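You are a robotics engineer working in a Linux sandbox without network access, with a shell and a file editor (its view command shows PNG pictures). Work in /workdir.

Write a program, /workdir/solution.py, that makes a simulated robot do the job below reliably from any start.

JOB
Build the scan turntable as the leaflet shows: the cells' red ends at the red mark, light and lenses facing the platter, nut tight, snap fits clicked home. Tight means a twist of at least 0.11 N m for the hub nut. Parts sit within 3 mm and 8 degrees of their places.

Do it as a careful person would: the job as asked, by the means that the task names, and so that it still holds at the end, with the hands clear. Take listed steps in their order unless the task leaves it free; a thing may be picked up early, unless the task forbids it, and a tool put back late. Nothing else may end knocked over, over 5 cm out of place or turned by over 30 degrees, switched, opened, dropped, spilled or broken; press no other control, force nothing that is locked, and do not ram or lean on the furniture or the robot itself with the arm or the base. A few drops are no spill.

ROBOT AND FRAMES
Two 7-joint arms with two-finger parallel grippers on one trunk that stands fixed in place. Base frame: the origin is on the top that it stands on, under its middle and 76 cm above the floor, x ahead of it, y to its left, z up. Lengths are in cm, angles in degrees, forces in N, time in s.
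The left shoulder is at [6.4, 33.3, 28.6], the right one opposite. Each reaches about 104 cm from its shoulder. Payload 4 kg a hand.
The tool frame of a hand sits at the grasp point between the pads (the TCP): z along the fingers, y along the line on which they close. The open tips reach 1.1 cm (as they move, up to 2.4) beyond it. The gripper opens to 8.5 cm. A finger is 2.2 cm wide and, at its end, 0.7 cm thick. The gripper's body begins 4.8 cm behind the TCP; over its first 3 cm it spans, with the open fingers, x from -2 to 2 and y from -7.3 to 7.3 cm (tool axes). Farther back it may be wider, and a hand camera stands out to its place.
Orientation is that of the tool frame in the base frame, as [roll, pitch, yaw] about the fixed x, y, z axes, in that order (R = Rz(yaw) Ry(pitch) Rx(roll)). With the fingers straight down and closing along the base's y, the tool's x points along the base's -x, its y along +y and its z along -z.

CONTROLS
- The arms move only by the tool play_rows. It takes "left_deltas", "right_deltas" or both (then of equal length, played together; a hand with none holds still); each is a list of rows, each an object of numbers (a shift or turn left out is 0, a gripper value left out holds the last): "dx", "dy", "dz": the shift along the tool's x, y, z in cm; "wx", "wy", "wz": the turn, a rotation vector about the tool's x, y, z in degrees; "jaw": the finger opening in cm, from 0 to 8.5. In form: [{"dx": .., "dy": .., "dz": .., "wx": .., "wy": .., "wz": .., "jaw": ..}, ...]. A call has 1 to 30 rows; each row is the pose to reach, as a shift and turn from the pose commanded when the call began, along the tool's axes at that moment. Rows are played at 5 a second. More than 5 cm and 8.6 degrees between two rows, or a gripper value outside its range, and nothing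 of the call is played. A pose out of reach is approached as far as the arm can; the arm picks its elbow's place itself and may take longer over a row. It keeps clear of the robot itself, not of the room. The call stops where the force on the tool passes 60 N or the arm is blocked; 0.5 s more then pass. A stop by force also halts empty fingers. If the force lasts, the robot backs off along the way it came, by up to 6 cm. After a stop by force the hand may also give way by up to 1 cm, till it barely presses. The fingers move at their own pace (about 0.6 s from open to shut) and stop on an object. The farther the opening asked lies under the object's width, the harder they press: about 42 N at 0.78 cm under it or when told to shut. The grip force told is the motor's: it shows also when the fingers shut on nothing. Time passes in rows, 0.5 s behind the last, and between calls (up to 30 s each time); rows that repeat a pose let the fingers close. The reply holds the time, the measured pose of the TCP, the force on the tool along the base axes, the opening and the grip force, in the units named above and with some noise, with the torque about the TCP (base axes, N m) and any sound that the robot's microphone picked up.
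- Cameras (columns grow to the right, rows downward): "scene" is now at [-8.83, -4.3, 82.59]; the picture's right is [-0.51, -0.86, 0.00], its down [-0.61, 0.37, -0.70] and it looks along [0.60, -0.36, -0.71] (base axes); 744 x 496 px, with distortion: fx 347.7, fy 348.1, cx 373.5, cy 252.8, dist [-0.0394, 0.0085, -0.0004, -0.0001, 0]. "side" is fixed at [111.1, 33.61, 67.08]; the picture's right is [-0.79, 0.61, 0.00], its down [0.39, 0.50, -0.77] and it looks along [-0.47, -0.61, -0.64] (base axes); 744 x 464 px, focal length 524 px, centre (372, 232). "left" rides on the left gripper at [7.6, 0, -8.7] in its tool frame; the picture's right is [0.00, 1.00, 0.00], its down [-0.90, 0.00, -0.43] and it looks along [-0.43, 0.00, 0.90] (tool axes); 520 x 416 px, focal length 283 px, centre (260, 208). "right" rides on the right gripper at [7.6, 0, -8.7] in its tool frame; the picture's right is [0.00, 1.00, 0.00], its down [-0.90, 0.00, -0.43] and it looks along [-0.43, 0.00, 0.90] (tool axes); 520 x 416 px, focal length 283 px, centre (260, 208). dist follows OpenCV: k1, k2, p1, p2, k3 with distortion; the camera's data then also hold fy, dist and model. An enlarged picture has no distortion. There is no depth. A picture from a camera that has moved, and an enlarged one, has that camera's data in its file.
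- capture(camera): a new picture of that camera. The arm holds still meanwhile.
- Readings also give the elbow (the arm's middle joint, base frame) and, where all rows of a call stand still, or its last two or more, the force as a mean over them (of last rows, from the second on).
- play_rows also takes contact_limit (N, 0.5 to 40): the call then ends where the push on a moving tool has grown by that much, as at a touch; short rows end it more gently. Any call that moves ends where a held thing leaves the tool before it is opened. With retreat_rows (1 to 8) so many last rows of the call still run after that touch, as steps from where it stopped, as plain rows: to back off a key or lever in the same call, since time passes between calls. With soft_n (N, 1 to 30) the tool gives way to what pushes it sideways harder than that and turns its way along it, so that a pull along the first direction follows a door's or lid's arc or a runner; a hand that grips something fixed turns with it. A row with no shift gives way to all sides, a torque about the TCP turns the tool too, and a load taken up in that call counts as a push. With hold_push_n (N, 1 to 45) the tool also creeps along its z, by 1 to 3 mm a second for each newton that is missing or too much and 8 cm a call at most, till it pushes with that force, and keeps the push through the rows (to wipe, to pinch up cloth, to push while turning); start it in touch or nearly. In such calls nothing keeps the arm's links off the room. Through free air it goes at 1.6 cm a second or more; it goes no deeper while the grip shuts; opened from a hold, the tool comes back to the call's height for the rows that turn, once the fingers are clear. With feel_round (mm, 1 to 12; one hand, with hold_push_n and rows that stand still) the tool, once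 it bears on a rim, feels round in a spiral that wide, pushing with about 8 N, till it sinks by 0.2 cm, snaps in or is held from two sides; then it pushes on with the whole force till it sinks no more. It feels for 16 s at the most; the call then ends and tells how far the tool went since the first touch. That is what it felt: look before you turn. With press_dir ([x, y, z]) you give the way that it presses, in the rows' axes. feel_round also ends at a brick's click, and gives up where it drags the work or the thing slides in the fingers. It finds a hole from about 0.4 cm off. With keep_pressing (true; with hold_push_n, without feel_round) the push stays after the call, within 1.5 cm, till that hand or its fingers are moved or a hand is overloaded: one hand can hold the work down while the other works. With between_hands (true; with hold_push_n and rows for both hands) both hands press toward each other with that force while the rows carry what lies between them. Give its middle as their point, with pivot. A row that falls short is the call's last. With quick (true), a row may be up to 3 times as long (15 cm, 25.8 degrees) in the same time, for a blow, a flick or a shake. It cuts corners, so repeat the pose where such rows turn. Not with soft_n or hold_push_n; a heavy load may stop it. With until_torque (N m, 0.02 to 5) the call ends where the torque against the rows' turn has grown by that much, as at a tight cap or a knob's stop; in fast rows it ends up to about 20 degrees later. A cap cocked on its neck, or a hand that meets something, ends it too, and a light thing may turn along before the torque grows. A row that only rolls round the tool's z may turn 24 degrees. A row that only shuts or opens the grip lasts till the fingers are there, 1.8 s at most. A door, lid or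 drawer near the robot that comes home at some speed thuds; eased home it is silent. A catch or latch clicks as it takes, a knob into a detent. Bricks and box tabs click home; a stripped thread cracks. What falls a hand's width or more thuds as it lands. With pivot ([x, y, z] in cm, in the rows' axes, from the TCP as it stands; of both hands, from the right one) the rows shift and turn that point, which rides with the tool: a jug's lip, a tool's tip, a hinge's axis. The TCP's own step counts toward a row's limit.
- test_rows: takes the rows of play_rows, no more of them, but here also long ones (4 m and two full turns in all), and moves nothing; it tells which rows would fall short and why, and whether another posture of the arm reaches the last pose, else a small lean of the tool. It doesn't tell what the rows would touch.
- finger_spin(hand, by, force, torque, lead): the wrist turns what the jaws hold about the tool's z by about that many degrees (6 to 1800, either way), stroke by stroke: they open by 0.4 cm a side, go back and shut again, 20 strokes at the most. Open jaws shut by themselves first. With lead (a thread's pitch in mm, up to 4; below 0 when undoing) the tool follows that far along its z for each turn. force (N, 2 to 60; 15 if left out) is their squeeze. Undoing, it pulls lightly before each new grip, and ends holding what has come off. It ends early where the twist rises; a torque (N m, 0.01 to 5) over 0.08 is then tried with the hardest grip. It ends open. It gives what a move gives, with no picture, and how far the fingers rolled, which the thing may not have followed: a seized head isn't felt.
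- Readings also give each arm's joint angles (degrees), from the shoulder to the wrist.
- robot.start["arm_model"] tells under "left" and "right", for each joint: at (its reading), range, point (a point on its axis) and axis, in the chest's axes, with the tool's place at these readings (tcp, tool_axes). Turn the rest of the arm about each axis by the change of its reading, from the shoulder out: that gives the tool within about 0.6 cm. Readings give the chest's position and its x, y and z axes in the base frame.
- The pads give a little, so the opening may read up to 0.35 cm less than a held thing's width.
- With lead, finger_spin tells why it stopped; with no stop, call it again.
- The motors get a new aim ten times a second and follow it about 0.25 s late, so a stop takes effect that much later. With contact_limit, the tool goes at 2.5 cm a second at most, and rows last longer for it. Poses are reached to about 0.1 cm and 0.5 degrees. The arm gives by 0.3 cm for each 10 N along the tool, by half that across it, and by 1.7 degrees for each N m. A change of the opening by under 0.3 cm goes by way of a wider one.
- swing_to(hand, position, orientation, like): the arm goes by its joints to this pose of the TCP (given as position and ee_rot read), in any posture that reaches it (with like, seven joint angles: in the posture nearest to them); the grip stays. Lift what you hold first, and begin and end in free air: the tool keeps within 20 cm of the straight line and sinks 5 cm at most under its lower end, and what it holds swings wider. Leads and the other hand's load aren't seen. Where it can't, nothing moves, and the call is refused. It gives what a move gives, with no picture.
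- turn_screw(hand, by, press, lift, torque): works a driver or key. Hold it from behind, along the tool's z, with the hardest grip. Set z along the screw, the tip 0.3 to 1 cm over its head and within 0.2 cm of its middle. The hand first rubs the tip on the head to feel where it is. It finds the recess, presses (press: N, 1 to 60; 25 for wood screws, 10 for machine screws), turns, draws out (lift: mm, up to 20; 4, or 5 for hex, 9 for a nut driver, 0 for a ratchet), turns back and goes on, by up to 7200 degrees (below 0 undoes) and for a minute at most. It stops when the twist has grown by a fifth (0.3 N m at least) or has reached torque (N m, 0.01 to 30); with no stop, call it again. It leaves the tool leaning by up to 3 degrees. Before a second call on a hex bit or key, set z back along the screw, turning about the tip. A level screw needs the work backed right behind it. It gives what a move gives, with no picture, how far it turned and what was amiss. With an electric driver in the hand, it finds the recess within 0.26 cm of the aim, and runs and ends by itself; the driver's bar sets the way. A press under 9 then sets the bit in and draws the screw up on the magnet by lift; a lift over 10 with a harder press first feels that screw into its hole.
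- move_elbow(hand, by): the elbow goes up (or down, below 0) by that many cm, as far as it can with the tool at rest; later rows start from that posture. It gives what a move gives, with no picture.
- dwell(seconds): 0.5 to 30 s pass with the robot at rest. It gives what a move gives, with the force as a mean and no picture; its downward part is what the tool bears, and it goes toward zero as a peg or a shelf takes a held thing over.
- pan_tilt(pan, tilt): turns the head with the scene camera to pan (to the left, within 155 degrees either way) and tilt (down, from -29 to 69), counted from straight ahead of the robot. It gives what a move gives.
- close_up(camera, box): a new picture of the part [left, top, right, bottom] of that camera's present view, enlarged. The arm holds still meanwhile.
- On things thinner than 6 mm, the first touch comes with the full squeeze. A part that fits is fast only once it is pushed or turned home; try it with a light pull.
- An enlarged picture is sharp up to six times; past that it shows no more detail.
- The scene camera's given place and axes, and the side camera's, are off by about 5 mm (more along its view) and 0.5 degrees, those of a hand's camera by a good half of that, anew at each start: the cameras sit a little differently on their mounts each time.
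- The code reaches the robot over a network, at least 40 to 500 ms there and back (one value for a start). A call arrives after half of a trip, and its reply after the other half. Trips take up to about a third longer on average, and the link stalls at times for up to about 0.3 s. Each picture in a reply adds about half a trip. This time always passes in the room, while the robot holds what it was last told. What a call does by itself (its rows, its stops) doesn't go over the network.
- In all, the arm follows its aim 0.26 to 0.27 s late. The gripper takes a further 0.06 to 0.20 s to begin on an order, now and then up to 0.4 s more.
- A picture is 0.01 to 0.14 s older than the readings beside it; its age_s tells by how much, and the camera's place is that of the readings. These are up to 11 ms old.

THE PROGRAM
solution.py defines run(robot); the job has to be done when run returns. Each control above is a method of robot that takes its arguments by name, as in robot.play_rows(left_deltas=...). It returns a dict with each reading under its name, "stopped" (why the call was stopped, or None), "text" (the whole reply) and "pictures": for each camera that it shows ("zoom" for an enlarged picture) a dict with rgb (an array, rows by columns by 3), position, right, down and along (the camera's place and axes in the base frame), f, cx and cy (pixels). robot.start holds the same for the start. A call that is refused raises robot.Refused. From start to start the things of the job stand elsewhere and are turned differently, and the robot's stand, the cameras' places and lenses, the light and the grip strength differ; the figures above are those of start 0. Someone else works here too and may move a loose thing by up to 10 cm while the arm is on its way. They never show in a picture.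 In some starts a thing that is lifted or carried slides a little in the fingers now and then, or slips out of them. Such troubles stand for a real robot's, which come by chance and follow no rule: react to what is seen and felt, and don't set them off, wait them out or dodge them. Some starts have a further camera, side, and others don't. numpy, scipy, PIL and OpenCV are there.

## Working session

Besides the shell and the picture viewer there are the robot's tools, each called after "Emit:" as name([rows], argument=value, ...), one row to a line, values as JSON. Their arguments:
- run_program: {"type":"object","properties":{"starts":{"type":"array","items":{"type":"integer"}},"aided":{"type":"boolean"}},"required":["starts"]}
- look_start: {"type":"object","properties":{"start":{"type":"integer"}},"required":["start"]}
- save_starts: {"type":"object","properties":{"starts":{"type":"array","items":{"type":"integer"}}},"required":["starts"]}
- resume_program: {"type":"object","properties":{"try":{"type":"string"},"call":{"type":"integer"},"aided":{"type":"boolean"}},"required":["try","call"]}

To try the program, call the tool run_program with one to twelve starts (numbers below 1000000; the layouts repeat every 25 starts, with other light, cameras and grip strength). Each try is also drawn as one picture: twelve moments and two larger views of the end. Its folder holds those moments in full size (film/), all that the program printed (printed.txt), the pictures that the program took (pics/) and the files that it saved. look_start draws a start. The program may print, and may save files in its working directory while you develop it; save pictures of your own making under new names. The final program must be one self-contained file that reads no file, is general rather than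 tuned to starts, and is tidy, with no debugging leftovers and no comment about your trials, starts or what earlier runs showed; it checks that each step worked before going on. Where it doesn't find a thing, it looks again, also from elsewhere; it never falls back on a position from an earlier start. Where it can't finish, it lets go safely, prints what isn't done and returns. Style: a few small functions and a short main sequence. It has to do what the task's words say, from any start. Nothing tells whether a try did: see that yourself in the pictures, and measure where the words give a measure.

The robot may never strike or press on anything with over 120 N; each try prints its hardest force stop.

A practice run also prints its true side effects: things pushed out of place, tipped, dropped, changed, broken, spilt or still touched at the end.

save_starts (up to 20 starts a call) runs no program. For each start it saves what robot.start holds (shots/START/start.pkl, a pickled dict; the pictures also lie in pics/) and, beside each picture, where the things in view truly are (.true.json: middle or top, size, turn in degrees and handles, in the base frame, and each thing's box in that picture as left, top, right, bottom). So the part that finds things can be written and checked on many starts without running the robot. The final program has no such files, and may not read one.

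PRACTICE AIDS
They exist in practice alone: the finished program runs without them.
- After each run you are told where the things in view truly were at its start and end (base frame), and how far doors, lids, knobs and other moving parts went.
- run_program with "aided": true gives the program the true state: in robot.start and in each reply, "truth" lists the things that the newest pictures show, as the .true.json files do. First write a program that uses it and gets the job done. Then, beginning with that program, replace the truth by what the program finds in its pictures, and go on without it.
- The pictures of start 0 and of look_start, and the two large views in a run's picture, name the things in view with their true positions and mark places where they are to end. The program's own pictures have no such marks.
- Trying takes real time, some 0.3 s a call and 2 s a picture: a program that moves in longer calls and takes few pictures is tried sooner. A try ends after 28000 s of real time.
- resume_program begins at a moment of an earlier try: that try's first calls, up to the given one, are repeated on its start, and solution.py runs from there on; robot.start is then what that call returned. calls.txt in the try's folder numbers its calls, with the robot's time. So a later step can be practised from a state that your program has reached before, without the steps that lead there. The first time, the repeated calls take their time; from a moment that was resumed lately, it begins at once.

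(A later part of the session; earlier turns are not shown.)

```bash
cd /workdir; cat > tab.py <<'E'
import json,glob,pickle,collections,os
T=collections.defaultdict(list)
for s in range(25):
    d=pickle.load(open(f'shots/{s}/start.pkl','rb'))
    print(s,d['left_position'],d['right_position'],d['chest position'],d['head pan, tilt'],list(d['pictures']),d['pictures']['scene']['position'], d['pictures']['left']['f'],d['pictures']['right']['f'],d['pictures']['scene']['f'])
    seen={}
    for f in glob.glob(f'shots/{s}/pics/*.true.json'):
        for t in json.load(open(f))['things']:
            seen[(t['name'],tuple(t['centre']))]=t
    for k,t in seen.items(): T[t['name']].append((s,t['centre'],t['yaw'],t['tilt'],t['size'],t['foot_top_z']))
for n,l in T.items():
    print(n)
    for x in l: print('  ',*x)
E
python3 tab.py
```

```text
0 [37.33, -4.61, 32.84] [51.88, -56.82, 25.52] [0.01, -0.0, 28.57] [-31.0, 45.3] ['scene', 'right', 'left', 'side'] [-8.83 -4.3  82.59] 283.0 283.0 347.7
1 [37.34, -4.48, 33.51] [49.97, -53.52, 25.8] [0.01, -0.0, 28.58] [-13.9, 51.8] ['scene', 'right', 'left', 'side'] [-8.48 -1.87 81.68] 283.0 283.0 320.7
2 [37.16, -5.83, 33.28] [40.26, -49.53, 30.66] [0.01, 0.0, 28.56] [-21.0, 51.0] ['scene', 'right', 'left', 'side'] [-8.69 -2.8  81.78] 283.0 283.0 373.3
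3 [45.96, -1.63, 35.96] [35.27, -51.83, 35.87] [-0.0, -0.0, 28.59] [-33.1, 48.9] ['scene', 'right', 'left', 'side'] [-9.27 -4.38 82.08] 283.0 283.0 403.2
4 [54.09, -5.32, 28.4] [41.64, -56.21, 31.67] [-0.0, 0.0, 28.58] [-26.4, 55.3] ['scene', 'right', 'left', 'side'] [-9.39 -3.28 81.22] 283.0 283.0 305.3
5 [45.94, -1.67, 35.94] [40.07, -47.5, 33.91] [0.0, -0.0, 28.59] [-34.8, 53.6] ['scene', 'right', 'left', 'side'] [-9.78 -4.31 81.43] 283.0 283.0 358.5
6 [41.8, 62.55, 31.56] [37.07, 6.36, 26.47] [0.0, 0.02, 28.59] [49.8, 64.5] ['scene', 'right', 'left', 'side'] [-11.94   4.8   80.11] 283.0 283.0 313.5
7 [45.96, -1.45, 35.94] [44.0, -45.53, 26.02] [0.0, 0.0, 28.57] [-28.7, 53.2] ['scene', 'right', 'left', 'side'] [-9.33 -3.65 81.49] 283.0 283.0 395.6
8 [39.15, 46.37, 35.23] [37.53, 2.7, 30.71] [0.0, -0.0, 28.58] [45.6, 46.9] ['scene', 'right', 'left', 'side'] [-10.25   5.86  82.35] 283.0 283.0 342.1
9 [45.99, -0.34, 36.0] [38.82, -49.25, 29.93] [0.01, -0.0, 28.57] [-31.9, 64.7] ['scene', 'right', 'left', 'side'] [-10.68  -3.31  80.09] 283.0 283.0 340.1
10 [46.0, -0.01, 35.97] [42.0, -46.57, 30.55] [-0.0, -0.0, 28.58] [-20.7, 53.2] ['scene', 'right', 'left', 'side'] [-8.89 -2.68 81.48] 283.0 283.0 318.1
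11 [53.74, -7.98, 32.71] [46.71, -49.0, 25.32] [-0.01, 0.0, 28.59] [-16.5, 58.4] ['scene', 'right', 'left', 'side'] [-9.26 -2.   80.83] 283.0 283.0 367.7
12 [42.9, 61.8, 25.28] [37.15, 6.01, 22.95] [0.01, -0.01, 28.59] [30.0, 52.2] ['scene', 'right', 'left', 'side'] [-9.33  3.85 81.62] 283.0 283.0 326.4
13 [37.42, -3.53, 26.91] [39.35, -52.67, 34.96] [0.0, 0.0, 28.58] [-13.1, 55.4] ['scene', 'right', 'left', 'side'] [-8.82 -1.66 81.2 ] 283.0 283.0 324.5
14 [45.36, -7.3, 35.96] [38.0, -53.23, 35.85] [-0.02, 0.01, 28.57] [-21.9, 55.1] ['scene', 'right', 'left', 'side'] [-9.14 -2.76 81.23] 283.0 283.0 306.7
15 [37.47, -3.45, 26.96] [40.27, -48.86, 31.19] [-0.0, -0.01, 28.57] [-20.1, 49.9] ['scene', 'right', 'left', 'side'] [-8.55 -2.73 81.94] 283.0 283.0 395.9
16 [37.06, 55.43, 35.93] [45.99, 0.83, 25.15] [-0.01, -0.01, 28.58] [37.2, 60.4] ['scene', 'right', 'left', 'side'] [-10.59   4.1   80.57] 283.0 283.0 312.8
17 [45.97, -1.81, 35.97] [43.03, -45.62, 26.3] [-0.01, -0.01, 28.59] [-19.4, 51.4] ['scene', 'right', 'left', 'side'] [-8.65 -2.58 81.73] 283.0 283.0 340.7
18 [36.91, -7.28, 35.92] [39.39, -45.4, 34.52] [0.0, -0.0, 28.57] [-35.2, 52.6] ['scene', 'right', 'left', 'side'] [-9.74 -4.42 81.58] 283.0 283.0 346.7
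19 [36.95, -7.15, 33.54] [35.99, -46.9, 35.71] [0.0, 0.01, 28.58] [-20.9, 50.9] ['scene', 'right', 'left', 'side'] [-8.67 -2.8  81.8 ] 283.0 283.0 331.4
20 [37.4, -4.07, 35.35] [42.11, -64.87, 27.11] [-0.0, -0.01, 28.56] [-23.3, 50.3] ['scene', 'right', 'left', 'side'] [-8.75 -3.13 81.88] 283.0 283.0 373.4
21 [36.68, 50.88, 32.67] [37.1, 6.27, 34.35] [0.0, 0.0, 28.58] [24.7, 52.2] ['scene', 'right', 'left', 'side'] [-8.99  3.22 81.62] 283.0 283.0 327.6
22 [46.03, 57.81, 26.88] [37.63, 0.1, 33.4] [0.03, -0.02, 28.57] [28.9, 54.9] ['scene', 'right', 'left', 'side'] [-9.5   3.59 81.27] 283.0 283.0 351.1
23 [37.47, -3.39, 34.27] [47.16, -52.82, 25.59] [-0.02, -0.0, 28.58] [-21.8, 55.2] ['scene', 'right', 'left', 'side'] [-9.13 -2.74 81.22] 283.0 283.0 320.7
24 [45.85, -3.68, 35.95] [42.87, -61.87, 28.4] [0.02, 0.02, 28.58] [-21.3, 53.1] ['scene', 'right', 'left', 'side'] [-8.9  -2.76 81.5 ] 283.0 283.0 357.7
control card
   0 [34.2, -35.4, 2.6] -93.0 0 [5.0, 4.0, 3.3] [0.9, 4.2]
   1 [37.9, -60.4, 2.6] 121.0 0 [5.0, 4.0, 3.3] [0.9, 4.2]
   2 [25.5, -52.8, 2.6] 95.0 0 [5.0, 4.0, 3.3] [0.9, 4.2]
   3 [29.3, -68.8, 2.6] -147.0 0 [5.0, 4.0, 3.3] [0.9, 4.2]
   4 [39.0, -40.4, 2.6] 104.0 0 [5.0, 4.0, 3.3] [0.9, 4.2]
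   5 [20.6, -66.3, 2.6] -8.0 0 [5.0, 4.0, 3.3] [0.9, 4.2]
   6 [79.4, 24.1, 2.6] -113.0 0 [5.0, 4.0, 3.3] [0.9, 4.2]
   7 [40.4, -54.7, 2.6] 59.0 0 [5.0, 4.0, 3.3] [0.9, 4.2]
   8 [81.0, 15.4, 2.6] -77.0 0 [5.0, 4.0, 3.3] [0.9, 4.2]
   9 [37.4, -64.0, 2.6] -122.0 0 [5.0, 4.0, 3.3] [0.9, 4.2]
   10 [31.6, -60.7, 2.6] 135.0 0 [5.0, 4.0, 3.3] [0.9, 4.2]
   11 [45.4, -51.3, 2.6] 90.0 0 [5.0, 4.0, 3.3] [0.9, 4.2]
   12 [86.0, 19.8, 2.6] -158.0 0 [5.0, 4.0, 3.3] [0.9, 4.2]
   13 [31.4, -54.3, 2.6] 110.0 0 [5.0, 4.0, 3.3] [0.9, 4.2]
   14 [40.6, -60.1, 2.6] -120.0 0 [5.0, 4.0, 3.3] [0.9, 4.2]
   15 [35.9, -41.0, 2.6] -68.0 0 [5.0, 4.0, 3.3] [0.9, 4.2]
   16 [83.2, 22.6, 2.6] 66.0 0 [5.0, 4.0, 3.3] [0.9, 4.2]
   17 [32.5, -33.9, 2.6] 161.0 0 [5.0, 4.0, 3.3] [0.9, 4.2]
   18 [24.7, -56.6, 2.6] 91.0 0 [5.0, 4.0, 3.3] [0.9, 4.2]
   19 [22.3, -48.5, 2.6] 65.0 0 [5.0, 4.0, 3.3] [0.9, 4.2]
   20 [42.6, -47.2, 2.6] -161.0 0 [5.0, 4.0, 3.3] [0.9, 4.2]
   21 [80.5, 9.6, 2.3] 103.0 13 [5.0, 4.0, 3.3] [0.0, 4.6]
   22 [81.2, 15.7, 2.6] -112.0 0 [5.0, 4.0, 3.3] [0.9, 4.2]
   23 [19.2, -59.8, 2.6] 58.0 0 [5.0, 4.0, 3.3] [0.9, 4.2]
   24 [28.4, -62.1, 2.6] 105.0 0 [5.0, 4.0, 3.3] [0.9, 4.2]
support roller
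   0 [58.0, -39.6, 2.1] 45.0 11 [2.8, 2.2, 2.2] [0.9, 3.4]
   0 [62.2, -35.4, 2.1] 45.0 11 [2.8, 2.2, 2.2] [0.9, 3.4]
   0 [66.5, -31.1, 2.1] 45.0 11 [2.8, 2.2, 2.2] [0.9, 3.4]
   1 [58.0, -39.6, 2.1] 45.0 11 [2.8, 2.2, 2.2] [0.9, 3.4]
   1 [62.2, -35.4, 2.1] 45.0 11 [2.8, 2.2, 2.2] [0.9, 3.4]
   1 [66.5, -31.1, 2.1] 45.0 11 [2.8, 2.2, 2.2] [0.9, 3.4]
   2 [58.0, -39.6, 2.1] 45.0 11 [2.8, 2.2, 2.2] [0.9, 3.4]
   2 [62.2, -35.4, 2.1] 45.0 11 [2.8, 2.2, 2.2] [0.9, 3.4]
   2 [66.5, -31.1, 2.1] 45.0 11 [2.8, 2.2, 2.2] [0.9, 3.4]
   3 [54.5, -43.2, 2.1] 45.0 11 [2.8, 2.2, 2.2] [0.9, 3.4]
   3 [58.7, -38.9, 2.1] 45.0 11 [2.8, 2.2, 2.2] [0.9, 3.4]
   3 [62.9, -34.7, 2.1] 45.0 11 [2.8, 2.2, 2.2] [0.9, 3.4]
   4 [58.0, -39.6, 2.1] 45.0 11 [2.8, 2.2, 2.2] [0.9, 3.4]
   4 [62.2, -35.4, 2.1] 45.0 11 [2.8, 2.2, 2.2] [0.9, 3.4]
   4 [66.5, -31.1, 2.1] 45.0 11 [2.8, 2.2, 2.2] [0.9, 3.4]
   5 [54.5, -50.2, 2.1] 45.0 11 [2.8, 2.2, 2.2] [0.9, 3.4]
   5 [58.7, -46.0, 2.1] 45.0 11 [2.8, 2.2, 2.2] [0.9, 3.4]
   5 [62.9, -41.8, 2.1] 45.0 11 [2.8, 2.2, 2.2] [0.9, 3.4]
   6 [60.8, 43.9, 2.1] 135.0 11 [2.8, 2.2, 2.2] [0.9, 3.4]
   6 [56.6, 48.1, 2.1] 135.0 11 [2.8, 2.2, 2.2] [0.9, 3.4]
   6 [52.3, 52.3, 2.1] 135.0 11 [2.8, 2.2, 2.2] [0.9, 3.4]
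   7 [58.0, -39.6, 2.1] 45.0 11 [2.8, 2.2, 2.2] [0.9, 3.4]
   7 [62.2, -35.4, 2.1] 45.0 11 [2.8, 2.2, 2.2] [0.9, 3.4]
   7 [66.5, -31.1, 2.1] 45.0 11 [2.8, 2.2, 2.2] [0.9, 3.4]
   8 [60.8, 43.9, 2.1] 135.0 11 [2.8, 2.2, 2.2] [0.9, 3.4]
   8 [56.6, 48.1, 2.1] 135.0 11 [2.8, 2.2, 2.2] [0.9, 3.4]
   8 [52.3, 52.3, 2.1] 135.0 11 [2.8, 2.2, 2.2] [0.9, 3.4]
   9 [54.5, -43.2, 2.1] 45.0 11 [2.8, 2.2, 2.2] [0.9, 3.4]
   9 [58.7, -38.9, 2.1] 45.0 11 [2.8, 2.2, 2.2] [0.9, 3.4]
   9 [62.9, -34.7, 2.1] 45.0 11 [2.8, 2.2, 2.2] [0.9, 3.4]
   10 [58.0, -39.6, 2.1] 45.0 11 [2.8, 2.2, 2.2] [0.9, 3.4]
   10 [62.2, -35.4, 2.1] 45.0 11 [2.8, 2.2, 2.2] [0.9, 3.4]
   10 [66.5, -31.1, 2.1] 45.0 11 [2.8, 2.2, 2.2] [0.9, 3.4]
   11 [58.0, -39.6, 2.1] 45.0 11 [2.8, 2.2, 2.2] [0.9, 3.4]
   11 [62.2, -35.4, 2.1] 45.0 11 [2.8, 2.2, 2.2] [0.9, 3.4]
   11 [66.5, -31.1, 2.1] 45.0 11 [2.8, 2.2, 2.2] [0.9, 3.4]
   12 [60.8, 43.9, 2.1] 135.0 11 [2.8, 2.2, 2.2] [0.9, 3.4]
   12 [56.6, 48.1, 2.1] 135.0 11 [2.8, 2.2, 2.2] [0.9, 3.4]
   12 [52.3, 52.3, 2.1] 135.0 11 [2.8, 2.2, 2.2] [0.9, 3.4]
   13 [58.0, -39.6, 2.1] 45.0 11 [2.8, 2.2, 2.2] [0.9, 3.4]
   13 [62.2, -35.4, 2.1] 45.0 11 [2.8, 2.2, 2.2] [0.9, 3.4]
   13 [66.5, -31.1, 2.1] 45.0 11 [2.8, 2.2, 2.2] [0.9, 3.4]
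   14 [58.0, -39.6, 2.1] 45.0 11 [2.8, 2.2, 2.2] [0.9, 3.4]
   14 [62.2, -35.4, 2.1] 45.0 11 [2.8, 2.2, 2.2] [0.9, 3.4]
   14 [66.5, -31.1, 2.1] 45.0 11 [2.8, 2.2, 2.2] [0.9, 3.4]
   15 [58.0, -39.6, 2.1] 45.0 11 [2.8, 2.2, 2.2] [0.9, 3.4]
   15 [62.2, -35.4, 2.1] 45.0 11 [2.8, 2.2, 2.2] [0.9, 3.4]
   15 [66.5, -31.1, 2.1] 45.0 11 [2.8, 2.2, 2.2] [0.9, 3.4]
   16 [60.8, 43.9, 2.1] 135.0 11 [2.8, 2.2, 2.2] [0.9, 3.4]
   16 [56.6, 48.1, 2.1] 135.0 11 [2.8, 2.2, 2.2] [0.9, 3.4]
   16 [52.4, 52.4, 2.1] 135.0 11 [2.8, 2.2, 2.2] [0.9, 3.4]
   17 [58.0, -39.6, 2.1] 45.0 11 [2.8, 2.2, 2.2] [0.9, 3.4]
   17 [62.2, -35.4, 2.1] 45.0 11 [2.8, 2.2, 2.2] [0.9, 3.4]
   17 [66.5, -31.1, 2.1] 45.0 11 [2.8, 2.2, 2.2] [0.9, 3.4]
   18 [58.0, -39.6, 2.1] 45.0 11 [2.8, 2.2, 2.2] [0.9, 3.4]
   18 [62.2, -35.4, 2.1] 45.0 11 [2.8, 2.2, 2.2] [0.9, 3.4]
   18 [66.5, -31.1, 2.1] 45.0 11 [2.8, 2.2, 2.2] [0.9, 3.4]
   19 [58.0, -39.6, 2.1] 45.0 11 [2.8, 2.2, 2.2] [0.9, 3.4]
   19 [62.2, -35.4, 2.1] 45.0 11 [2.8, 2.2, 2.2] [0.9, 3.4]
   19 [66.5, -31.1, 2.1] 45.0 11 [2.8, 2.2, 2.2] [0.9, 3.4]
   20 [58.0, -39.6, 2.1] 45.0 11 [2.8, 2.2, 2.2] [0.9, 3.4]
   20 [62.2, -35.4, 2.1] 45.0 11 [2.8, 2.2, 2.2] [0.9, 3.4]
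   20 [66.5, -31.1, 2.1] 45.0 11 [2.8, 2.2, 2.2] [0.9, 3.4]
   21 [60.8, 43.9, 2.1] 135.0 11 [2.8, 2.2, 2.2] [0.9, 3.4]
   21 [56.6, 48.1, 2.1] 135.0 11 [2.8, 2.2, 2.2] [0.9, 3.4]
   21 [52.3, 52.3, 2.1] 135.0 11 [2.8, 2.2, 2.2] [0.9, 3.4]
   22 [60.8, 43.9, 2.1] 135.0 11 [2.8, 2.2, 2.2] [0.9, 3.4]
   22 [56.6, 48.1, 2.1] 135.0 11 [2.8, 2.2, 2.2] [0.9, 3.4]
   22 [52.3, 52.3, 2.1] 135.0 11 [2.8, 2.2, 2.2] [0.9, 3.4]
   23 [50.9, -39.6, 2.1] 45.0 11 [2.8, 2.2, 2.2] [0.9, 3.4]
   23 [55.2, -35.4, 2.1] 45.0 11 [2.8, 2.2, 2.2] [0.9, 3.4]
   23 [59.4, -31.2, 2.1] 45.0 11 [2.8, 2.2, 2.2] [0.9, 3.4]
   24 [58.0, -39.6, 2.1] 45.0 11 [2.8, 2.2, 2.2] [0.9, 3.4]
   24 [62.2, -35.4, 2.1] 45.0 11 [2.8, 2.2, 2.2] [0.9, 3.4]
   24 [66.5, -31.1, 2.1] 45.0 11 [2.8, 2.2, 2.2] [0.9, 3.4]
thrust bush
   0 [47.0, -10.3, 0.5] 147.0 0 [2.6, 2.6, 1.0] [0.0, 1.0]
   1 [61.4, -29.6, 1.4] 144.0 0 [2.6, 2.6, 1.0] [0.9, 1.9]
   2 [65.3, -39.5, 1.1] 179.0 33 [2.6, 2.6, 1.0] [-0.3, 2.5]
   3 [64.3, -40.6, 1.1] 90.0 30 [2.6, 2.6, 1.0] [-0.3, 2.4]
   4 [74.0, -13.9, 1.4] 75.0 0 [2.6, 2.6, 1.0] [0.9, 1.9]
   5 [67.9, -26.4, 1.4] -86.0 0 [2.6, 2.6, 1.0] [0.9, 1.9]
   6 [35.9, 58.7, 1.4] 155.0 0 [2.6, 2.6, 1.0] [0.9, 1.9]
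   7 [74.6, -30.3, 1.1] -141.0 30 [2.6, 2.6, 1.0] [-0.1, 2.2]
   8 [59.8, 51.9, 1.2] 54.0 37 [2.6, 2.6, 1.0] [-0.1, 2.4]
   9 [52.9, -3.6, 0.5] -137.0 0 [2.6, 2.6, 1.0] [0.0, 1.0]
   10 [47.0, -6.0, 0.5] -140.0 0 [2.6, 2.6, 1.0] [0.0, 1.0]
   11 [52.4, 4.2, 0.5] -119.0 0 [2.6, 2.6, 1.0] [0.0, 1.0]
   12 [35.9, 66.5, 1.4] -176.0 0 [2.6, 2.6, 1.0] [0.9, 1.9]
   13 [68.4, -23.8, 1.4] -15.0 0 [2.6, 2.6, 1.0] [0.9, 1.9]
   14 [60.9, -29.5, 1.4] 45.0 0 [2.6, 2.6, 1.0] [0.9, 1.9]
   15 [54.5, -1.1, 0.5] -58.0 0 [2.6, 2.6, 1.0] [0.0, 1.0]
   16 [30.0, 72.7, 1.4] -163.0 0 [2.6, 2.6, 1.0] [0.9, 1.9]
   17 [39.9, -21.1, 1.4] 167.0 0 [2.6, 2.6, 1.0] [0.9, 1.9]
   18 [51.6, -1.6, 0.5] 148.0 0 [2.6, 2.6, 1.0] [0.0, 1.0]
   19 [74.6, -28.8, 1.4] -58.0 0 [2.6, 2.6, 1.0] [0.9, 1.9]
   20 [49.7, -11.5, 1.4] -49.0 0 [2.6, 2.6, 1.0] [0.9, 1.9]
   21 [25.2, 36.3, 0.5] -27.0 0 [2.6, 2.6, 1.0] [0.0, 1.0]
   22 [48.4, 62.1, 1.4] 146.0 0 [2.6, 2.6, 1.0] [0.9, 1.9]
   23 [48.2, -4.3, 1.2] -164.0 40 [2.6, 2.6, 1.0] [-0.3, 2.8]
   24 [83.2, -21.9, 1.1] 75.0 28 [2.6, 2.6, 1.0] [-0.2, 2.3]
dotted platter
   0 [63.9, -2.8, 2.0] -136.0 0 [13.0, 13.0, 2.2] [0.9, 3.1]
   1 [68.3, -4.0, 2.0] 22.0 0 [13.0, 13.0, 2.2] [0.9, 3.1]
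   2 [68.9, -4.6, 2.0] 45.0 0 [13.0, 13.0, 2.2] [0.9, 3.1]
   3 [66.4, -10.1, 2.0] 47.0 0 [13.0, 13.0, 2.2] [0.9, 3.1]
   4 [63.4, 0.3, 2.0] 36.0 0 [13.0, 13.0, 2.2] [0.9, 3.1]
   5 [65.4, -15.2, 2.0] 45.0 0 [13.0, 13.0, 2.2] [0.9, 3.1]
   6 [25.8, 54.8, 2.0] 135.0 0 [13.0, 13.0, 2.2] [0.9, 3.1]
   7 [72.8, -7.8, 2.0] 114.0 0 [13.0, 13.0, 2.2] [0.9, 3.1]
   8 [25.8, 54.8, 2.0] 135.0 0 [13.0, 13.0, 2.2] [0.9, 3.1]
   9 [65.4, -8.1, 2.0] 45.0 0 [13.0, 13.0, 2.2] [0.9, 3.1]
   10 [70.1, -4.5, 2.0] 152.0 0 [13.0, 13.0, 2.2] [0.9, 3.1]
   11 [69.4, -8.2, 2.0] 39.0 0 [13.0, 13.0, 2.2] [0.9, 3.1]
   12 [21.1, 48.6, 2.0] 147.0 0 [13.0, 13.0, 2.2] [0.9, 3.1]
   13 [68.9, -4.6, 2.0] 45.0 0 [13.0, 13.0, 2.2] [0.9, 3.1]
   14 [65.4, -2.6, 2.0] -4.0 0 [13.0, 13.0, 2.2] [0.9, 3.1]
   15 [68.9, -4.6, 2.0] 45.0 0 [13.0, 13.0, 2.2] [0.9, 3.1]
   16 [23.1, 49.3, 2.0] 121.0 0 [13.0, 13.0, 2.2] [0.9, 3.1]
   17 [68.9, -4.6, 2.0] 45.0 0 [13.0, 13.0, 2.2] [0.9, 3.1]
   18 [68.9, -4.6, 2.0] 45.0 0 [13.0, 13.0, 2.2] [0.9, 3.1]
   19 [68.0, -2.8, 2.0] -108.0 0 [13.0, 13.0, 2.2] [0.9, 3.1]
   20 [68.7, -3.1, 2.0] 60.0 0 [13.0, 13.0, 2.2] [0.9, 3.1]
   21 [25.8, 54.8, 2.0] 135.0 0 [13.0, 13.0, 2.2] [0.9, 3.1]
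   22 [28.1, 55.5, 2.0] -24.0 0 [13.0, 13.0, 2.2] [0.9, 3.1]
   23 [61.9, -4.6, 2.0] 45.0 0 [13.0, 13.0, 2.2] [0.9, 3.1]
   24 [68.9, -4.6, 2.0] 45.0 0 [13.0, 13.0, 2.2] [0.9, 3.1]
gear motor
   0 [40.4, -51.7, 2.4] 103.0 0 [3.2, 4.4, 3.0] [0.9, 3.9]
   1 [39.0, -50.8, 2.4] -91.0 0 [3.2, 4.4, 3.0] [0.9, 3.9]
   2 [37.9, -60.1, 2.4] 162.0 0 [3.2, 4.4, 3.0] [0.9, 3.9]
   3 [27.7, -61.1, 2.4] 12.0 0 [3.2, 4.4, 3.0] [0.9, 3.9]
   4 [22.8, -57.6, 2.3] -61.0 19 [3.2, 4.4, 3.0] [0.0, 4.6]
   5 [30.5, -50.9, 2.4] -42.0 0 [3.2, 4.4, 3.0] [0.9, 3.9]
   6 [89.2, 20.9, 2.4] -41.0 0 [3.2, 4.4, 3.0] [0.9, 3.9]
   7 [33.0, -25.5, 2.1] -153.0 16 [3.2, 4.4, 3.0] [0.0, 4.3]
   8 [76.7, 9.3, 2.4] -137.0 0 [3.2, 4.4, 3.0] [0.9, 3.9]
   9 [43.7, -58.0, 2.4] 46.0 0 [3.2, 4.4, 3.0] [0.9, 3.9]
   10 [32.9, -34.1, 2.4] 8.0 0 [3.2, 4.4, 3.0] [0.9, 3.9]
   11 [32.2, -25.6, 2.1] 86.0 13 [3.2, 4.4, 3.0] [0.0, 4.1]
   12 [74.1, 29.1, 2.4] -156.0 0 [3.2, 4.4, 3.0] [0.9, 3.9]
   13 [25.9, -32.5, 2.1] 59.0 16 [3.2, 4.4, 3.0] [0.0, 4.2]
   14 [23.7, -52.2, 2.4] 82.0 0 [3.2, 4.4, 3.0] [0.9, 3.9]
   15 [29.2, -45.5, 2.4] 160.0 0 [3.2, 4.4, 3.0] [0.9, 3.9]
   16 [76.4, 8.5, 2.4] -129.0 0 [3.2, 4.4, 3.0] [0.9, 3.9]
   17 [38.0, -38.5, 2.4] -108.0 0 [3.2, 4.4, 3.0] [0.9, 3.9]
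   18 [44.0, -56.4, 2.4] -164.0 0 [3.2, 4.4, 3.0] [0.9, 3.9]
   19 [29.8, -58.6, 2.4] -1.0 0 [3.2, 4.4, 3.0] [0.9, 3.9]
   20 [25.5, -61.6, 2.1] -19.0 13 [3.2, 4.4, 3.0] [0.0, 4.2]
   21 [74.9, 19.6, 2.4] 107.0 0 [3.2, 4.4, 3.0] [0.9, 3.9]
   22 [53.6, 14.3, 2.4] -164.0 0 [3.2, 4.4, 3.0] [0.9, 3.9]
   23 [39.3, -55.2, 2.4] 40.0 0 [3.2, 4.4, 3.0] [0.9, 3.9]
   24 [37.9, -51.9, 2.4] -44.0 0 [3.2, 4.4, 3.0] [0.9, 3.9]
drive wheel
   0 [38.0, -63.2, 1.8] 34.0 0 [2.4, 2.4, 1.7] [0.9, 2.6]
   1 [21.1, -51.4, 1.8] 24.0 0 [2.4, 2.4, 1.7] [0.9, 2.6]
   2 [37.8, -37.9, 1.8] 67.0 0 [2.4, 2.4, 1.7] [0.9, 2.6]
   3 [25.7, -35.6, 1.8] -49.0 0 [2.4, 2.4, 1.7] [0.9, 2.6]
   4 [29.5, -53.7, 1.8] -173.0 0 [2.4, 2.4, 1.7] [0.9, 2.6]
   5 [31.6, -74.9, 1.8] 131.0 0 [2.4, 2.4, 1.7] [0.9, 2.6]
   6 [63.4, 49.2, 1.3] -79.0 27 [2.4, 2.4, 1.7] [-0.2, 2.8]
   7 [37.5, -37.2, 1.8] 169.0 0 [2.4, 2.4, 1.7] [0.9, 2.6]
   8 [81.3, 31.0, 1.4] -112.0 32 [2.4, 2.4, 1.7] [-0.2, 2.9]
   9 [18.7, -56.3, 1.8] 133.0 0 [2.4, 2.4, 1.7] [0.9, 2.6]
   10 [32.4, -49.1, 1.8] 40.0 0 [2.4, 2.4, 1.7] [0.9, 2.6]
   11 [60.2, -43.4, 1.8] 125.0 0 [2.4, 2.4, 1.7] [0.9, 2.6]
   12 [62.9, 26.0, 1.8] -64.0 0 [2.4, 2.4, 1.7] [0.9, 2.6]
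   13 [51.8, -38.3, 1.8] 169.0 0 [2.4, 2.4, 1.7] [0.9, 2.6]
   14 [33.1, -24.2, 0.9] -173.0 0 [2.4, 2.4, 1.7] [0.0, 1.7]
   15 [28.6, -35.9, 1.8] -51.0 0 [2.4, 2.4, 1.7] [0.9, 2.6]
   16 [73.4, 21.1, 1.8] -67.0 0 [2.4, 2.4, 1.7] [0.9, 2.6]
   17 [61.8, -41.7, 1.8] 54.0 0 [2.4, 2.4, 1.7] [0.9, 2.6]
   18 [31.5, -51.9, 1.8] 101.0 0 [2.4, 2.4, 1.7] [0.9, 2.6]
   19 [24.0, -37.1, 1.8] 92.0 0 [2.4, 2.4, 1.7] [0.9, 2.6]
   20 [26.5, -37.7, 1.8] 165.0 0 [2.4, 2.4, 1.7] [0.9, 2.6]
   21 [46.4, 19.6, 1.4] -38.0 34 [2.4, 2.4, 1.7] [-0.1, 2.8]
   22 [84.3, 25.3, 1.8] 81.0 0 [2.4, 2.4, 1.7] [0.9, 2.6]
   23 [55.3, -42.8, 1.4] -32.0 34 [2.4, 2.4, 1.7] [-0.1, 2.9]
   24 [27.8, -34.7, 1.8] 27.0 0 [2.4, 2.4, 1.7] [0.9, 2.6]
battery cell
   0 [52.2, -45.0, 1.6] 45.0 0 [5.0, 1.4, 1.4] [0.9, 2.3]
   0 [49.2, -43.5, 1.9] 45.0 11 [5.0, 1.4, 1.4] [1.1, 2.7]
   1 [47.9, -52.1, 1.6] -85.0 11 [5.0, 1.4, 1.4] [0.8, 2.4]
   1 [49.2, -43.5, 1.9] 45.0 11 [5.0, 1.4, 1.4] [1.1, 2.7]
   2 [52.7, -47.1, 1.9] 45.0 11 [5.0, 1.4, 1.4] [1.1, 2.7]
   2 [49.2, -43.5, 1.9] 45.0 11 [5.0, 1.4, 1.4] [1.1, 2.7]
   3 [58.0, -45.3, 1.6] -126.0 11 [5.0, 1.4, 1.4] [0.8, 2.4]
   3 [48.7, -46.6, 1.6] 70.0 11 [5.0, 1.4, 1.4] [0.8, 2.4]
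   4 [56.8, -45.9, 1.6] -84.0 11 [5.0, 1.4, 1.4] [0.8, 2.4]
   4 [54.1, -38.1, 1.6] -130.0 11 [5.0, 1.4, 1.4] [0.8, 2.4]
   5 [49.2, -57.7, 1.9] 45.0 11 [5.0, 1.4, 1.4] [1.1, 2.7]
   5 [45.6, -54.1, 1.9] 45.0 11 [5.0, 1.4, 1.4] [1.1, 2.7]
   6 [78.0, 32.5, 1.6] 121.0 11 [5.0, 1.4, 1.4] [0.8, 2.4]
   6 [63.3, 39.5, 1.6] -100.0 9 [5.0, 1.4, 1.4] [0.8, 2.4]
   7 [52.7, -47.0, 1.9] 45.0 11 [5.0, 1.4, 1.4] [1.1, 2.7]
   7 [49.2, -43.5, 1.9] 45.0 11 [5.0, 1.4, 1.4] [1.1, 2.7]
   8 [68.3, 38.6, 1.9] 135.0 11 [5.0, 1.4, 1.4] [1.1, 2.7]
   8 [64.7, 35.0, 1.9] 135.0 11 [5.0, 1.4, 1.4] [1.1, 2.7]
   9 [47.2, -49.2, 1.6] -53.0 9 [5.0, 1.4, 1.4] [0.8, 2.4]
   9 [49.9, -40.7, 1.6] -164.0 11 [5.0, 1.4, 1.4] [0.8, 2.4]
   10 [61.0, -42.4, 1.6] 62.0 11 [5.0, 1.4, 1.4] [0.8, 2.4]
   10 [49.2, -43.5, 1.9] 45.0 11 [5.0, 1.4, 1.4] [1.1, 2.7]
   11 [52.7, -47.1, 1.9] 45.0 11 [5.0, 1.4, 1.4] [1.1, 2.7]
   11 [49.2, -43.5, 1.9] 45.0 11 [5.0, 1.4, 1.4] [1.1, 2.7]
   12 [68.9, 40.2, 1.6] 64.0 11 [5.0, 1.4, 1.4] [0.8, 2.4]
   12 [64.7, 35.0, 1.9] 135.0 11 [5.0, 1.4, 1.4] [1.1, 2.7]
   13 [59.3, -44.0, 1.6] -131.0 13 [5.0, 1.4, 1.4] [0.8, 2.5]
   13 [49.2, -43.5, 1.9] 45.0 11 [5.0, 1.4, 1.4] [1.1, 2.7]
   14 [49.0, -52.2, 1.6] 103.0 11 [5.0, 1.4, 1.4] [0.8, 2.4]
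   14 [39.0, -46.5, 1.6] -165.0 11 [5.0, 1.4, 1.4] [0.8, 2.4]
   15 [56.0, -44.5, 1.6] 124.0 21 [5.0, 1.4, 1.4] [0.7, 2.5]
   15 [48.6, -41.1, 1.6] -135.0 11 [5.0, 1.4, 1.4] [0.8, 2.4]
   16 [68.3, 38.6, 1.9] 135.0 11 [5.0, 1.4, 1.4] [1.1, 2.7]
   16 [63.1, 36.8, 2.0] 122.0 1 [5.0, 1.4, 1.4] [1.3, 2.8]
   17 [52.7, -47.1, 1.9] 45.0 11 [5.0, 1.4, 1.4] [1.1, 2.7]
   17 [49.2, -43.5, 1.9] 45.0 11 [5.0, 1.4, 1.4] [1.1, 2.7]
   18 [54.4, -47.8, 1.6] -33.0 11 [5.0, 1.4, 1.4] [0.8, 2.4]
   18 [46.3, -49.0, 1.6] 128.0 9 [5.0, 1.4, 1.4] [0.8, 2.4]
   19 [55.1, -41.4, 1.6] 135.0 8 [5.0, 1.4, 1.4] [0.8, 2.4]
   19 [49.2, -43.5, 1.9] 45.0 11 [5.0, 1.4, 1.4] [1.1, 2.7]
   20 [52.7, -47.1, 1.9] 45.0 11 [5.0, 1.4, 1.4] [1.1, 2.7]
   20 [50.9, -39.7, 1.6] -1.0 0 [5.0, 1.4, 1.4] [0.9, 2.3]
   21 [74.7, 31.5, 1.6] -52.0 11 [5.0, 1.4, 1.4] [0.8, 2.4]
   21 [70.0, 28.5, 1.6] 110.0 11 [5.0, 1.4, 1.4] [0.8, 2.4]
   22 [73.4, 32.4, 1.6] 26.0 7 [5.0, 1.4, 1.4] [0.8, 2.4]
   22 [59.8, 37.9, 1.6] -18.0 11 [5.0, 1.4, 1.4] [0.8, 2.4]
   23 [45.6, -47.1, 1.9] 45.0 11 [5.0, 1.4, 1.4] [1.1, 2.7]
   23 [42.1, -43.5, 1.9] 45.0 11 [5.0, 1.4, 1.4] [1.1, 2.7]
   24 [49.4, -51.3, 1.6] -103.0 7 [5.0, 1.4, 1.4] [0.8, 2.4]
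   24 [49.2, -43.5, 1.9] 45.0 11 [5.0, 1.4, 1.4] [1.1, 2.7]
battery cover
   0 [25.8, -54.5, 2.2] 56.0 0 [6.4, 13.0, 2.5] [0.9, 3.4]
   1 [33.4, -24.8, 1.9] 138.0 13 [6.4, 13.0, 2.5] [-0.1, 3.9]
   2 [34.1, -47.1, 2.2] -113.0 0 [6.4, 13.0, 2.5] [0.9, 3.4]
   3 [21.9, -44.4, 2.2] 12.0 0 [6.4, 13.0, 2.5] [0.9, 3.4]
   4 [27.9, -34.7, 2.2] 107.0 0 [6.4, 13.0, 2.5] [0.9, 3.4]
   5 [22.9, -42.5, 2.0] -159.0 7 [6.4, 13.0, 2.5] [-0.1, 4.1]
   6 [60.3, 17.9, 2.2] -123.0 0 [6.4, 13.0, 2.5] [0.9, 3.4]
   7 [26.6, -44.1, 2.2] 110.0 0 [6.4, 13.0, 2.5] [0.9, 3.4]
   8 [60.2, 23.3, 2.2] -45.0 0 [6.4, 13.0, 2.5] [0.9, 3.4]
   9 [18.8, -41.6, 2.2] -168.0 0 [6.4, 13.0, 2.5] [0.9, 3.4]
   10 [21.9, -41.9, 2.2] -174.0 0 [6.4, 13.0, 2.5] [0.9, 3.4]
   11 [22.9, -45.0, 2.2] 80.0 0 [6.4, 13.0, 2.5] [0.9, 3.4]
   12 [67.6, 11.5, 2.2] 39.0 0 [6.4, 13.0, 2.5] [0.9, 3.4]
   13 [20.5, -43.6, 2.2] 113.0 0 [6.4, 13.0, 2.5] [0.9, 3.4]
   14 [25.4, -37.8, 2.2] 89.0 0 [6.4, 13.0, 2.5] [0.9, 3.4]
   15 [32.9, -58.6, 2.2] -167.0 0 [6.4, 13.0, 2.5] [0.9, 3.4]
   16 [61.7, 9.4, 2.2] -178.0 0 [6.4, 13.0, 2.5] [0.9, 3.4]
   17 [24.9, -45.8, 2.2] 140.0 0 [6.4, 13.0, 2.5] [0.9, 3.4]
   18 [26.5, -40.5, 2.2] 134.0 0 [6.4, 13.0, 2.5] [0.9, 3.4]
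   19 [29.7, -45.3, 2.2] 45.0 0 [6.4, 13.0, 2.5] [0.9, 3.4]
   20 [26.8, -47.6, 2.2] 128.0 0 [6.4, 13.0, 2.5] [0.9, 3.4]
   21 [64.6, 7.4, 2.2] 45.0 0 [6.4, 13.0, 2.5] [0.9, 3.4]
   22 [72.2, 6.0, 2.2] -16.0 0 [6.4, 13.0, 2.5] [0.9, 3.4]
   23 [23.1, -38.3, 2.2] 125.0 0 [6.4, 13.0, 2.5] [0.9, 3.4]
   24 [22.8, -43.4, 2.2] -114.0 0 [6.4, 13.0, 2.5] [0.9, 3.4]
speed knob
   0 [30.0, -25.2, 0.9] 80.0 0 [2.2, 2.2, 1.8] [0.0, 1.8]
   1 [30.0, -35.6, 1.8] 69.0 0 [2.2, 2.2, 1.8] [0.9, 2.7]
   2 [27.3, -34.1, 1.8] -167.0 0 [2.2, 2.2, 1.8] [0.9, 2.7]
   3 [45.2, -52.8, 1.8] 69.0 0 [2.2, 2.2, 1.8] [0.9, 2.7]
   4 [40.7, -57.0, 1.8] -5.0 0 [2.2, 2.2, 1.8] [0.9, 2.7]
   5 [37.6, -75.0, 1.3] 92.0 31 [2.2, 2.2, 1.8] [-0.2, 2.9]
   6 [66.9, 10.3, 1.8] -24.0 0 [2.2, 2.2, 1.8] [0.9, 2.7]
   7 [29.3, -62.4, 1.8] -115.0 0 [2.2, 2.2, 1.8] [0.9, 2.7]
   8 [48.4, 19.2, 1.8] 93.0 0 [2.2, 2.2, 1.8] [0.9, 2.7]
   9 [33.0, -44.8, 1.8] -10.0 0 [2.2, 2.2, 1.8] [0.9, 2.7]
   10 [23.9, -61.0, 1.1] 129.0 90 [2.2, 2.2, 1.8] [-0.3, 2.4]
   11 [57.3, -32.0, 1.8] -150.0 0 [2.2, 2.2, 1.8] [0.9, 2.7]
   12 [59.8, 8.3, 1.8] 99.0 0 [2.2, 2.2, 1.8] [0.9, 2.7]
   13 [33.3, -34.4, 1.8] -150.0 0 [2.2, 2.2, 1.8] [0.9, 2.7]
   14 [28.6, -66.1, 0.9] 21.0 0 [2.2, 2.2, 1.8] [0.0, 1.8]
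   15 [42.7, -44.1, 1.8] 159.0 0 [2.2, 2.2, 1.8] [0.9, 2.7]
   16 [58.2, 39.0, 1.8] -131.0 0 [2.2, 2.2, 1.8] [0.9, 2.7]
   17 [50.0, -53.1, 1.8] -47.0 0 [2.2, 2.2, 1.8] [0.9, 2.7]
   18 [34.1, -21.7, 0.9] -157.0 0 [2.2, 2.2, 1.8] [0.0, 1.8]
   19 [31.0, -36.2, 1.8] -41.0 0 [2.2, 2.2, 1.8] [0.9, 2.7]
   20 [21.9, -42.9, 1.8] 110.0 0 [2.2, 2.2, 1.8] [0.9, 2.7]
   21 [68.5, 41.8, 1.8] 132.0 0 [2.2, 2.2, 1.8] [0.9, 2.7]
   22 [59.6, 50.7, 1.8] 143.0 0 [2.2, 2.2, 1.8] [0.9, 2.7]
   23 [31.8, -22.1, 1.8] -159.0 0 [2.2, 2.2, 1.8] [0.9, 2.7]
   24 [34.9, -67.2, 1.8] 12.0 0 [2.2, 2.2, 1.8] [0.9, 2.7]
hub nut
   0 [76.8, -26.4, 1.9] 152.0 0 [2.4, 2.4, 1.9] [0.9, 2.8]
   1 [73.5, -19.6, 1.9] -63.0 0 [2.4, 2.4, 1.9] [0.9, 2.8]
   2 [71.3, -17.7, 1.9] -7.0 0 [2.4, 2.4, 1.9] [0.9, 2.8]
   3 [69.8, -22.6, 1.9] 45.0 0 [2.4, 2.4, 1.9] [0.9, 2.8]
   4 [75.6, -20.2, 1.9] -85.0 0 [2.4, 2.4, 1.9] [0.9, 2.8]
   5 [69.0, -33.4, 1.9] -138.0 0 [2.4, 2.4, 1.9] [0.9, 2.8]
   6 [43.5, 61.2, 1.9] 135.0 0 [2.4, 2.4, 1.9] [0.9, 2.8]
   7 [69.0, -21.5, 1.9] -50.0 0 [2.4, 2.4, 1.9] [0.9, 2.8]
   8 [42.3, 57.6, 1.9] -175.0 0 [2.4, 2.4, 1.9] [0.9, 2.8]
   9 [65.2, -24.6, 1.9] -99.0 0 [2.4, 2.4, 1.9] [0.9, 2.8]
   10 [74.0, -23.5, 1.9] 19.0 0 [2.4, 2.4, 1.9] [0.9, 2.8]
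   11 [68.7, -22.2, 1.9] 57.0 0 [2.4, 2.4, 1.9] [0.9, 2.8]
   12 [37.8, 54.9, 1.9] -99.0 0 [2.4, 2.4, 1.9] [0.9, 2.8]
   13 [73.7, -19.0, 1.9] -139.0 0 [2.4, 2.4, 1.9] [0.9, 2.8]
   14 [73.7, -18.1, 1.9] 119.0 0 [2.4, 2.4, 1.9] [0.9, 2.8]
   15 [73.1, -17.3, 1.9] 32.0 0 [2.4, 2.4, 1.9] [0.9, 2.8]
   16 [41.4, 55.7, 1.9] -30.0 0 [2.4, 2.4, 1.9] [0.9, 2.8]
   17 [68.9, -24.3, 1.9] -43.0 0 [2.4, 2.4, 1.9] [0.9, 2.8]
   18 [71.4, -15.0, 1.9] 51.0 0 [2.4, 2.4, 1.9] [0.9, 2.8]
   19 [78.0, -23.1, 1.9] 13.0 0 [2.4, 2.4, 1.9] [0.9, 2.8]
   20 [67.9, -23.4, 1.9] 46.0 0 [2.4, 2.4, 1.9] [0.9, 2.8]
   21 [45.4, 56.6, 1.9] 38.0 0 [2.4, 2.4, 1.9] [0.9, 2.8]
   22 [44.8, 58.1, 1.9] 151.0 0 [2.4, 2.4, 1.9] [0.9, 2.8]
   23 [70.4, -23.8, 1.9] 126.0 0 [2.4, 2.4, 1.9] [0.9, 2.8]
   24 [73.8, -18.8, 1.9] 80.0 0 [2.4, 2.4, 1.9] [0.9, 2.8]
prop stage
   0 [79.3, -10.5, 2.6] -36.0 0 [5.0, 5.0, 3.4] [0.9, 4.3]
   1 [81.7, -19.9, 2.6] 156.0 0 [5.0, 5.0, 3.4] [0.9, 4.3]
   2 [81.5, -19.8, 2.6] 66.0 0 [5.0, 5.0, 3.4] [0.9, 4.3]
   3 [77.2, -23.6, 2.6] -77.0 0 [5.0, 5.0, 3.4] [0.9, 4.3]
   4 [81.6, -14.7, 2.6] 49.0 0 [5.0, 5.0, 3.4] [0.9, 4.3]
   5 [78.5, -30.3, 2.6] 172.0 0 [5.0, 5.0, 3.4] [0.9, 4.3]
   6 [22.3, 37.4, 1.7] 15.0 0 [5.0, 5.0, 3.4] [0.0, 3.4]
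   7 [45.6, -8.1, 1.7] 88.0 0 [5.0, 5.0, 3.4] [0.0, 3.4]
   8 [35.1, 62.4, 2.6] 161.0 0 [5.0, 5.0, 3.4] [0.9, 4.3]
   9 [56.6, 7.0, 1.7] -78.0 0 [5.0, 5.0, 3.4] [0.0, 3.4]
   10 [81.2, -12.7, 2.6] -91.0 0 [5.0, 5.0, 3.4] [0.9, 4.3]
   11 [82.3, -19.0, 2.6] -22.0 0 [5.0, 5.0, 3.4] [0.9, 4.3]
   12 [33.5, 34.1, 2.6] 135.0 0 [5.0, 5.0, 3.4] [0.9, 4.3]
   13 [95.7, 1.3, 1.7] 1.0 0 [5.0, 5.0, 3.4] [0.0, 3.4]
   14 [94.8, -3.9, 2.2] -94.0 12 [5.0, 5.0, 3.4] [-0.2, 4.6]
   15 [82.3, -19.0, 2.6] 143.0 0 [5.0, 5.0, 3.4] [0.9, 4.3]
   16 [27.6, 82.1, 2.2] 154.0 13 [5.0, 5.0, 3.4] [-0.2, 4.6]
   17 [82.1, -14.6, 2.6] -111.0 0 [5.0, 5.0, 3.4] [0.9, 4.3]
   18 [77.0, -20.5, 2.6] -130.0 0 [5.0, 5.0, 3.4] [0.9, 4.3]
   19 [91.9, -11.0, 2.6] -11.0 0 [5.0, 5.0, 3.4] [0.9, 4.3]
   20 [78.5, -12.7, 2.6] -96.0 0 [5.0, 5.0, 3.4] [0.9, 4.3]
   21 [35.3, 73.9, 2.6] -47.0 0 [5.0, 5.0, 3.4] [0.9, 4.3]
   22 [35.7, 69.6, 2.6] -98.0 0 [5.0, 5.0, 3.4] [0.9, 4.3]
   23 [65.8, -19.5, 2.6] -1.0 0 [5.0, 5.0, 3.4] [0.9, 4.3]
   24 [51.8, -1.2, 1.7] -41.0 0 [5.0, 5.0, 3.4] [0.0, 3.4]
camera mast
   0 [90.4, 3.6, 6.7] -110.0 0 [4.6, 2.0, 13.4] [0.0, 13.4]
   1 [73.1, 9.6, 7.6] 76.0 0 [4.6, 2.0, 13.4] [0.9, 14.3]
   2 [59.3, 3.7, 6.7] -179.0 0 [4.6, 2.0, 13.4] [0.0, 13.4]
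   3 [57.2, 6.0, 6.7] 54.0 0 [4.6, 2.0, 13.4] [0.0, 13.4]
   4 [74.3, -6.0, 7.6] -160.0 0 [4.6, 2.0, 13.4] [0.9, 14.3]
   5 [90.6, -6.9, 6.7] 86.0 0 [4.6, 2.0, 13.4] [0.0, 13.4]
   6 [12.1, 45.9, 6.7] 158.0 0 [4.6, 2.0, 13.4] [0.0, 13.4]
   7 [87.8, 6.0, 6.7] 110.0 0 [4.6, 2.0, 13.4] [0.0, 13.4]
   8 [8.9, 73.2, 1.0] 29.0 90 [4.6, 2.0, 13.4] [0.0, 2.0]
   9 [68.2, 4.2, 7.6] -173.0 0 [4.6, 2.0, 13.4] [0.9, 14.3]
   10 [78.4, 4.9, 7.6] -126.0 0 [4.6, 2.0, 13.4] [0.9, 14.3]
   11 [50.7, -3.7, 6.7] -102.0 0 [4.6, 2.0, 13.4] [0.0, 13.4]
   12 [23.2, 32.5, 6.7] 45.0 0 [4.6, 2.0, 13.4] [0.0, 13.4]
   13 [55.5, 1.7, 6.7] -89.0 0 [4.6, 2.0, 13.4] [0.0, 13.4]
   14 [86.3, 13.2, 6.7] 21.0 0 [4.6, 2.0, 13.4] [0.0, 13.4]
   15 [80.8, 5.0, 7.6] 106.0 0 [4.6, 2.0, 13.4] [0.9, 14.3]
   16 [13.4, 57.0, 7.6] 126.0 0 [4.6, 2.0, 13.4] [0.9, 14.3]
   17 [84.6, 14.4, 1.0] -35.0 90 [4.6, 2.0, 13.4] [0.0, 2.0]
   18 [41.8, -10.1, 6.7] -29.0 0 [4.6, 2.0, 13.4] [0.0, 13.4]
   19 [71.9, -18.2, 7.6] 2.0 0 [4.6, 2.0, 13.4] [0.9, 14.3]
   20 [48.3, -3.7, 6.7] -35.0 0 [4.6, 2.0, 13.4] [0.0, 13.4]
   21 [35.7, 59.8, 7.6] 153.0 0 [4.6, 2.0, 13.4] [0.9, 14.3]
   22 [11.2, 44.2, 6.7] 5.0 0 [4.6, 2.0, 13.4] [0.0, 13.4]
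   23 [76.3, 9.5, 6.7] -54.0 0 [4.6, 2.0, 13.4] [0.0, 13.4]
   24 [53.2, 7.8, 6.7] 1.0 0 [4.6, 2.0, 13.4] [0.0, 13.4]
fill light
   0 [80.9, 2.5, 1.9] -39.0 0 [1.9, 4.8, 2.0] [0.9, 2.9]
   1 [83.3, -6.0, 1.9] -37.0 0 [1.9, 4.8, 2.0] [0.9, 2.9]
   2 [83.8, 2.7, 1.9] 9.0 0 [1.9, 4.8, 2.0] [0.9, 2.9]
   3 [82.8, -4.1, 1.9] -117.0 0 [1.9, 4.8, 2.0] [0.9, 2.9]
   4 [85.9, -2.3, 1.9] 130.0 0 [1.9, 4.8, 2.0] [0.9, 2.9]
   5 [86.2, -11.5, 1.7] -30.0 16 [1.9, 4.8, 2.0] [0.0, 3.4]
   6 [30.9, 67.9, 1.9] -158.0 0 [1.9, 4.8, 2.0] [0.9, 2.9]
   7 [82.0, -1.5, 1.9] 45.0 0 [1.9, 4.8, 2.0] [0.9, 2.9]
   8 [18.2, 76.8, 1.0] -114.0 0 [1.9, 4.8, 2.0] [0.0, 2.0]
   9 [74.2, -4.4, 1.9] 42.0 0 [1.9, 4.8, 2.0] [0.9, 2.9]
   10 [85.0, 9.9, 1.0] 164.0 0 [1.9, 4.8, 2.0] [0.0, 2.0]
   11 [84.1, 2.4, 1.9] -21.0 0 [1.9, 4.8, 2.0] [0.9, 2.9]
   12 [11.0, 62.5, 1.9] 94.0 0 [1.9, 4.8, 2.0] [0.9, 2.9]
   13 [83.5, 0.5, 1.9] -33.0 0 [1.9, 4.8, 2.0] [0.9, 2.9]
   14 [82.0, -1.5, 1.9] 45.0 0 [1.9, 4.8, 2.0] [0.9, 2.9]
   15 [95.3, 1.4, 1.0] 174.0 0 [1.9, 4.8, 2.0] [0.0, 2.0]
   16 [19.2, 73.6, 1.6] 56.0 14 [1.9, 4.8, 2.0] [0.0, 3.2]
   17 [83.7, -6.7, 1.9] -109.0 0 [1.9, 4.8, 2.0] [0.9, 2.9]
   18 [82.7, 3.1, 1.9] 18.0 0 [1.9, 4.8, 2.0] [0.9, 2.9]
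   19 [91.2, 2.7, 1.0] 127.0 0 [1.9, 4.8, 2.0] [0.0, 2.0]
   20 [82.0, -1.5, 1.9] 45.0 0 [1.9, 4.8, 2.0] [0.9, 2.9]
   21 [22.7, 67.8, 1.9] 135.0 0 [1.9, 4.8, 2.0] [0.9, 2.9]
   22 [22.7, 67.8, 1.9] 135.0 0 [1.9, 4.8, 2.0] [0.9, 2.9]
   23 [87.9, -3.5, 1.0] 175.0 0 [1.9, 4.8, 2.0] [0.0, 2.0]
   24 [88.7, -1.9, 1.9] -178.0 0 [1.9, 4.8, 2.0] [0.9, 2.9]
```

```bash
cd /workdir; cat > solution.py <<'E'
import numpy as np, os, time
def run(robot):
    print(os.getcwd(), os.listdir('.'))
    print([m for m in dir(robot) if not m.startswith('_')])
    r=robot.close_up(camera='side', box=[410,0,620,215]); print(r['text']); print({k:{a:(b.shape if hasattr(b,'shape') and a=='rgb' else b) for a,b in v.items()} for k,v in r['pictures'].items()})
    r=robot.close_up(camera='side', box=[440,0,560,80])
    r=robot.close_up(camera='side', box=[420,60,540,140])
    r=robot.close_up(camera='side', box=[500,70,620,150])
    r=robot.close_up(camera='side', box=[460,130,580,210])
    r=robot.close_up(camera='side', box=[340,135,490,260])
    print(robot.start.get('truth'))
E
```

```text
(no output)
```

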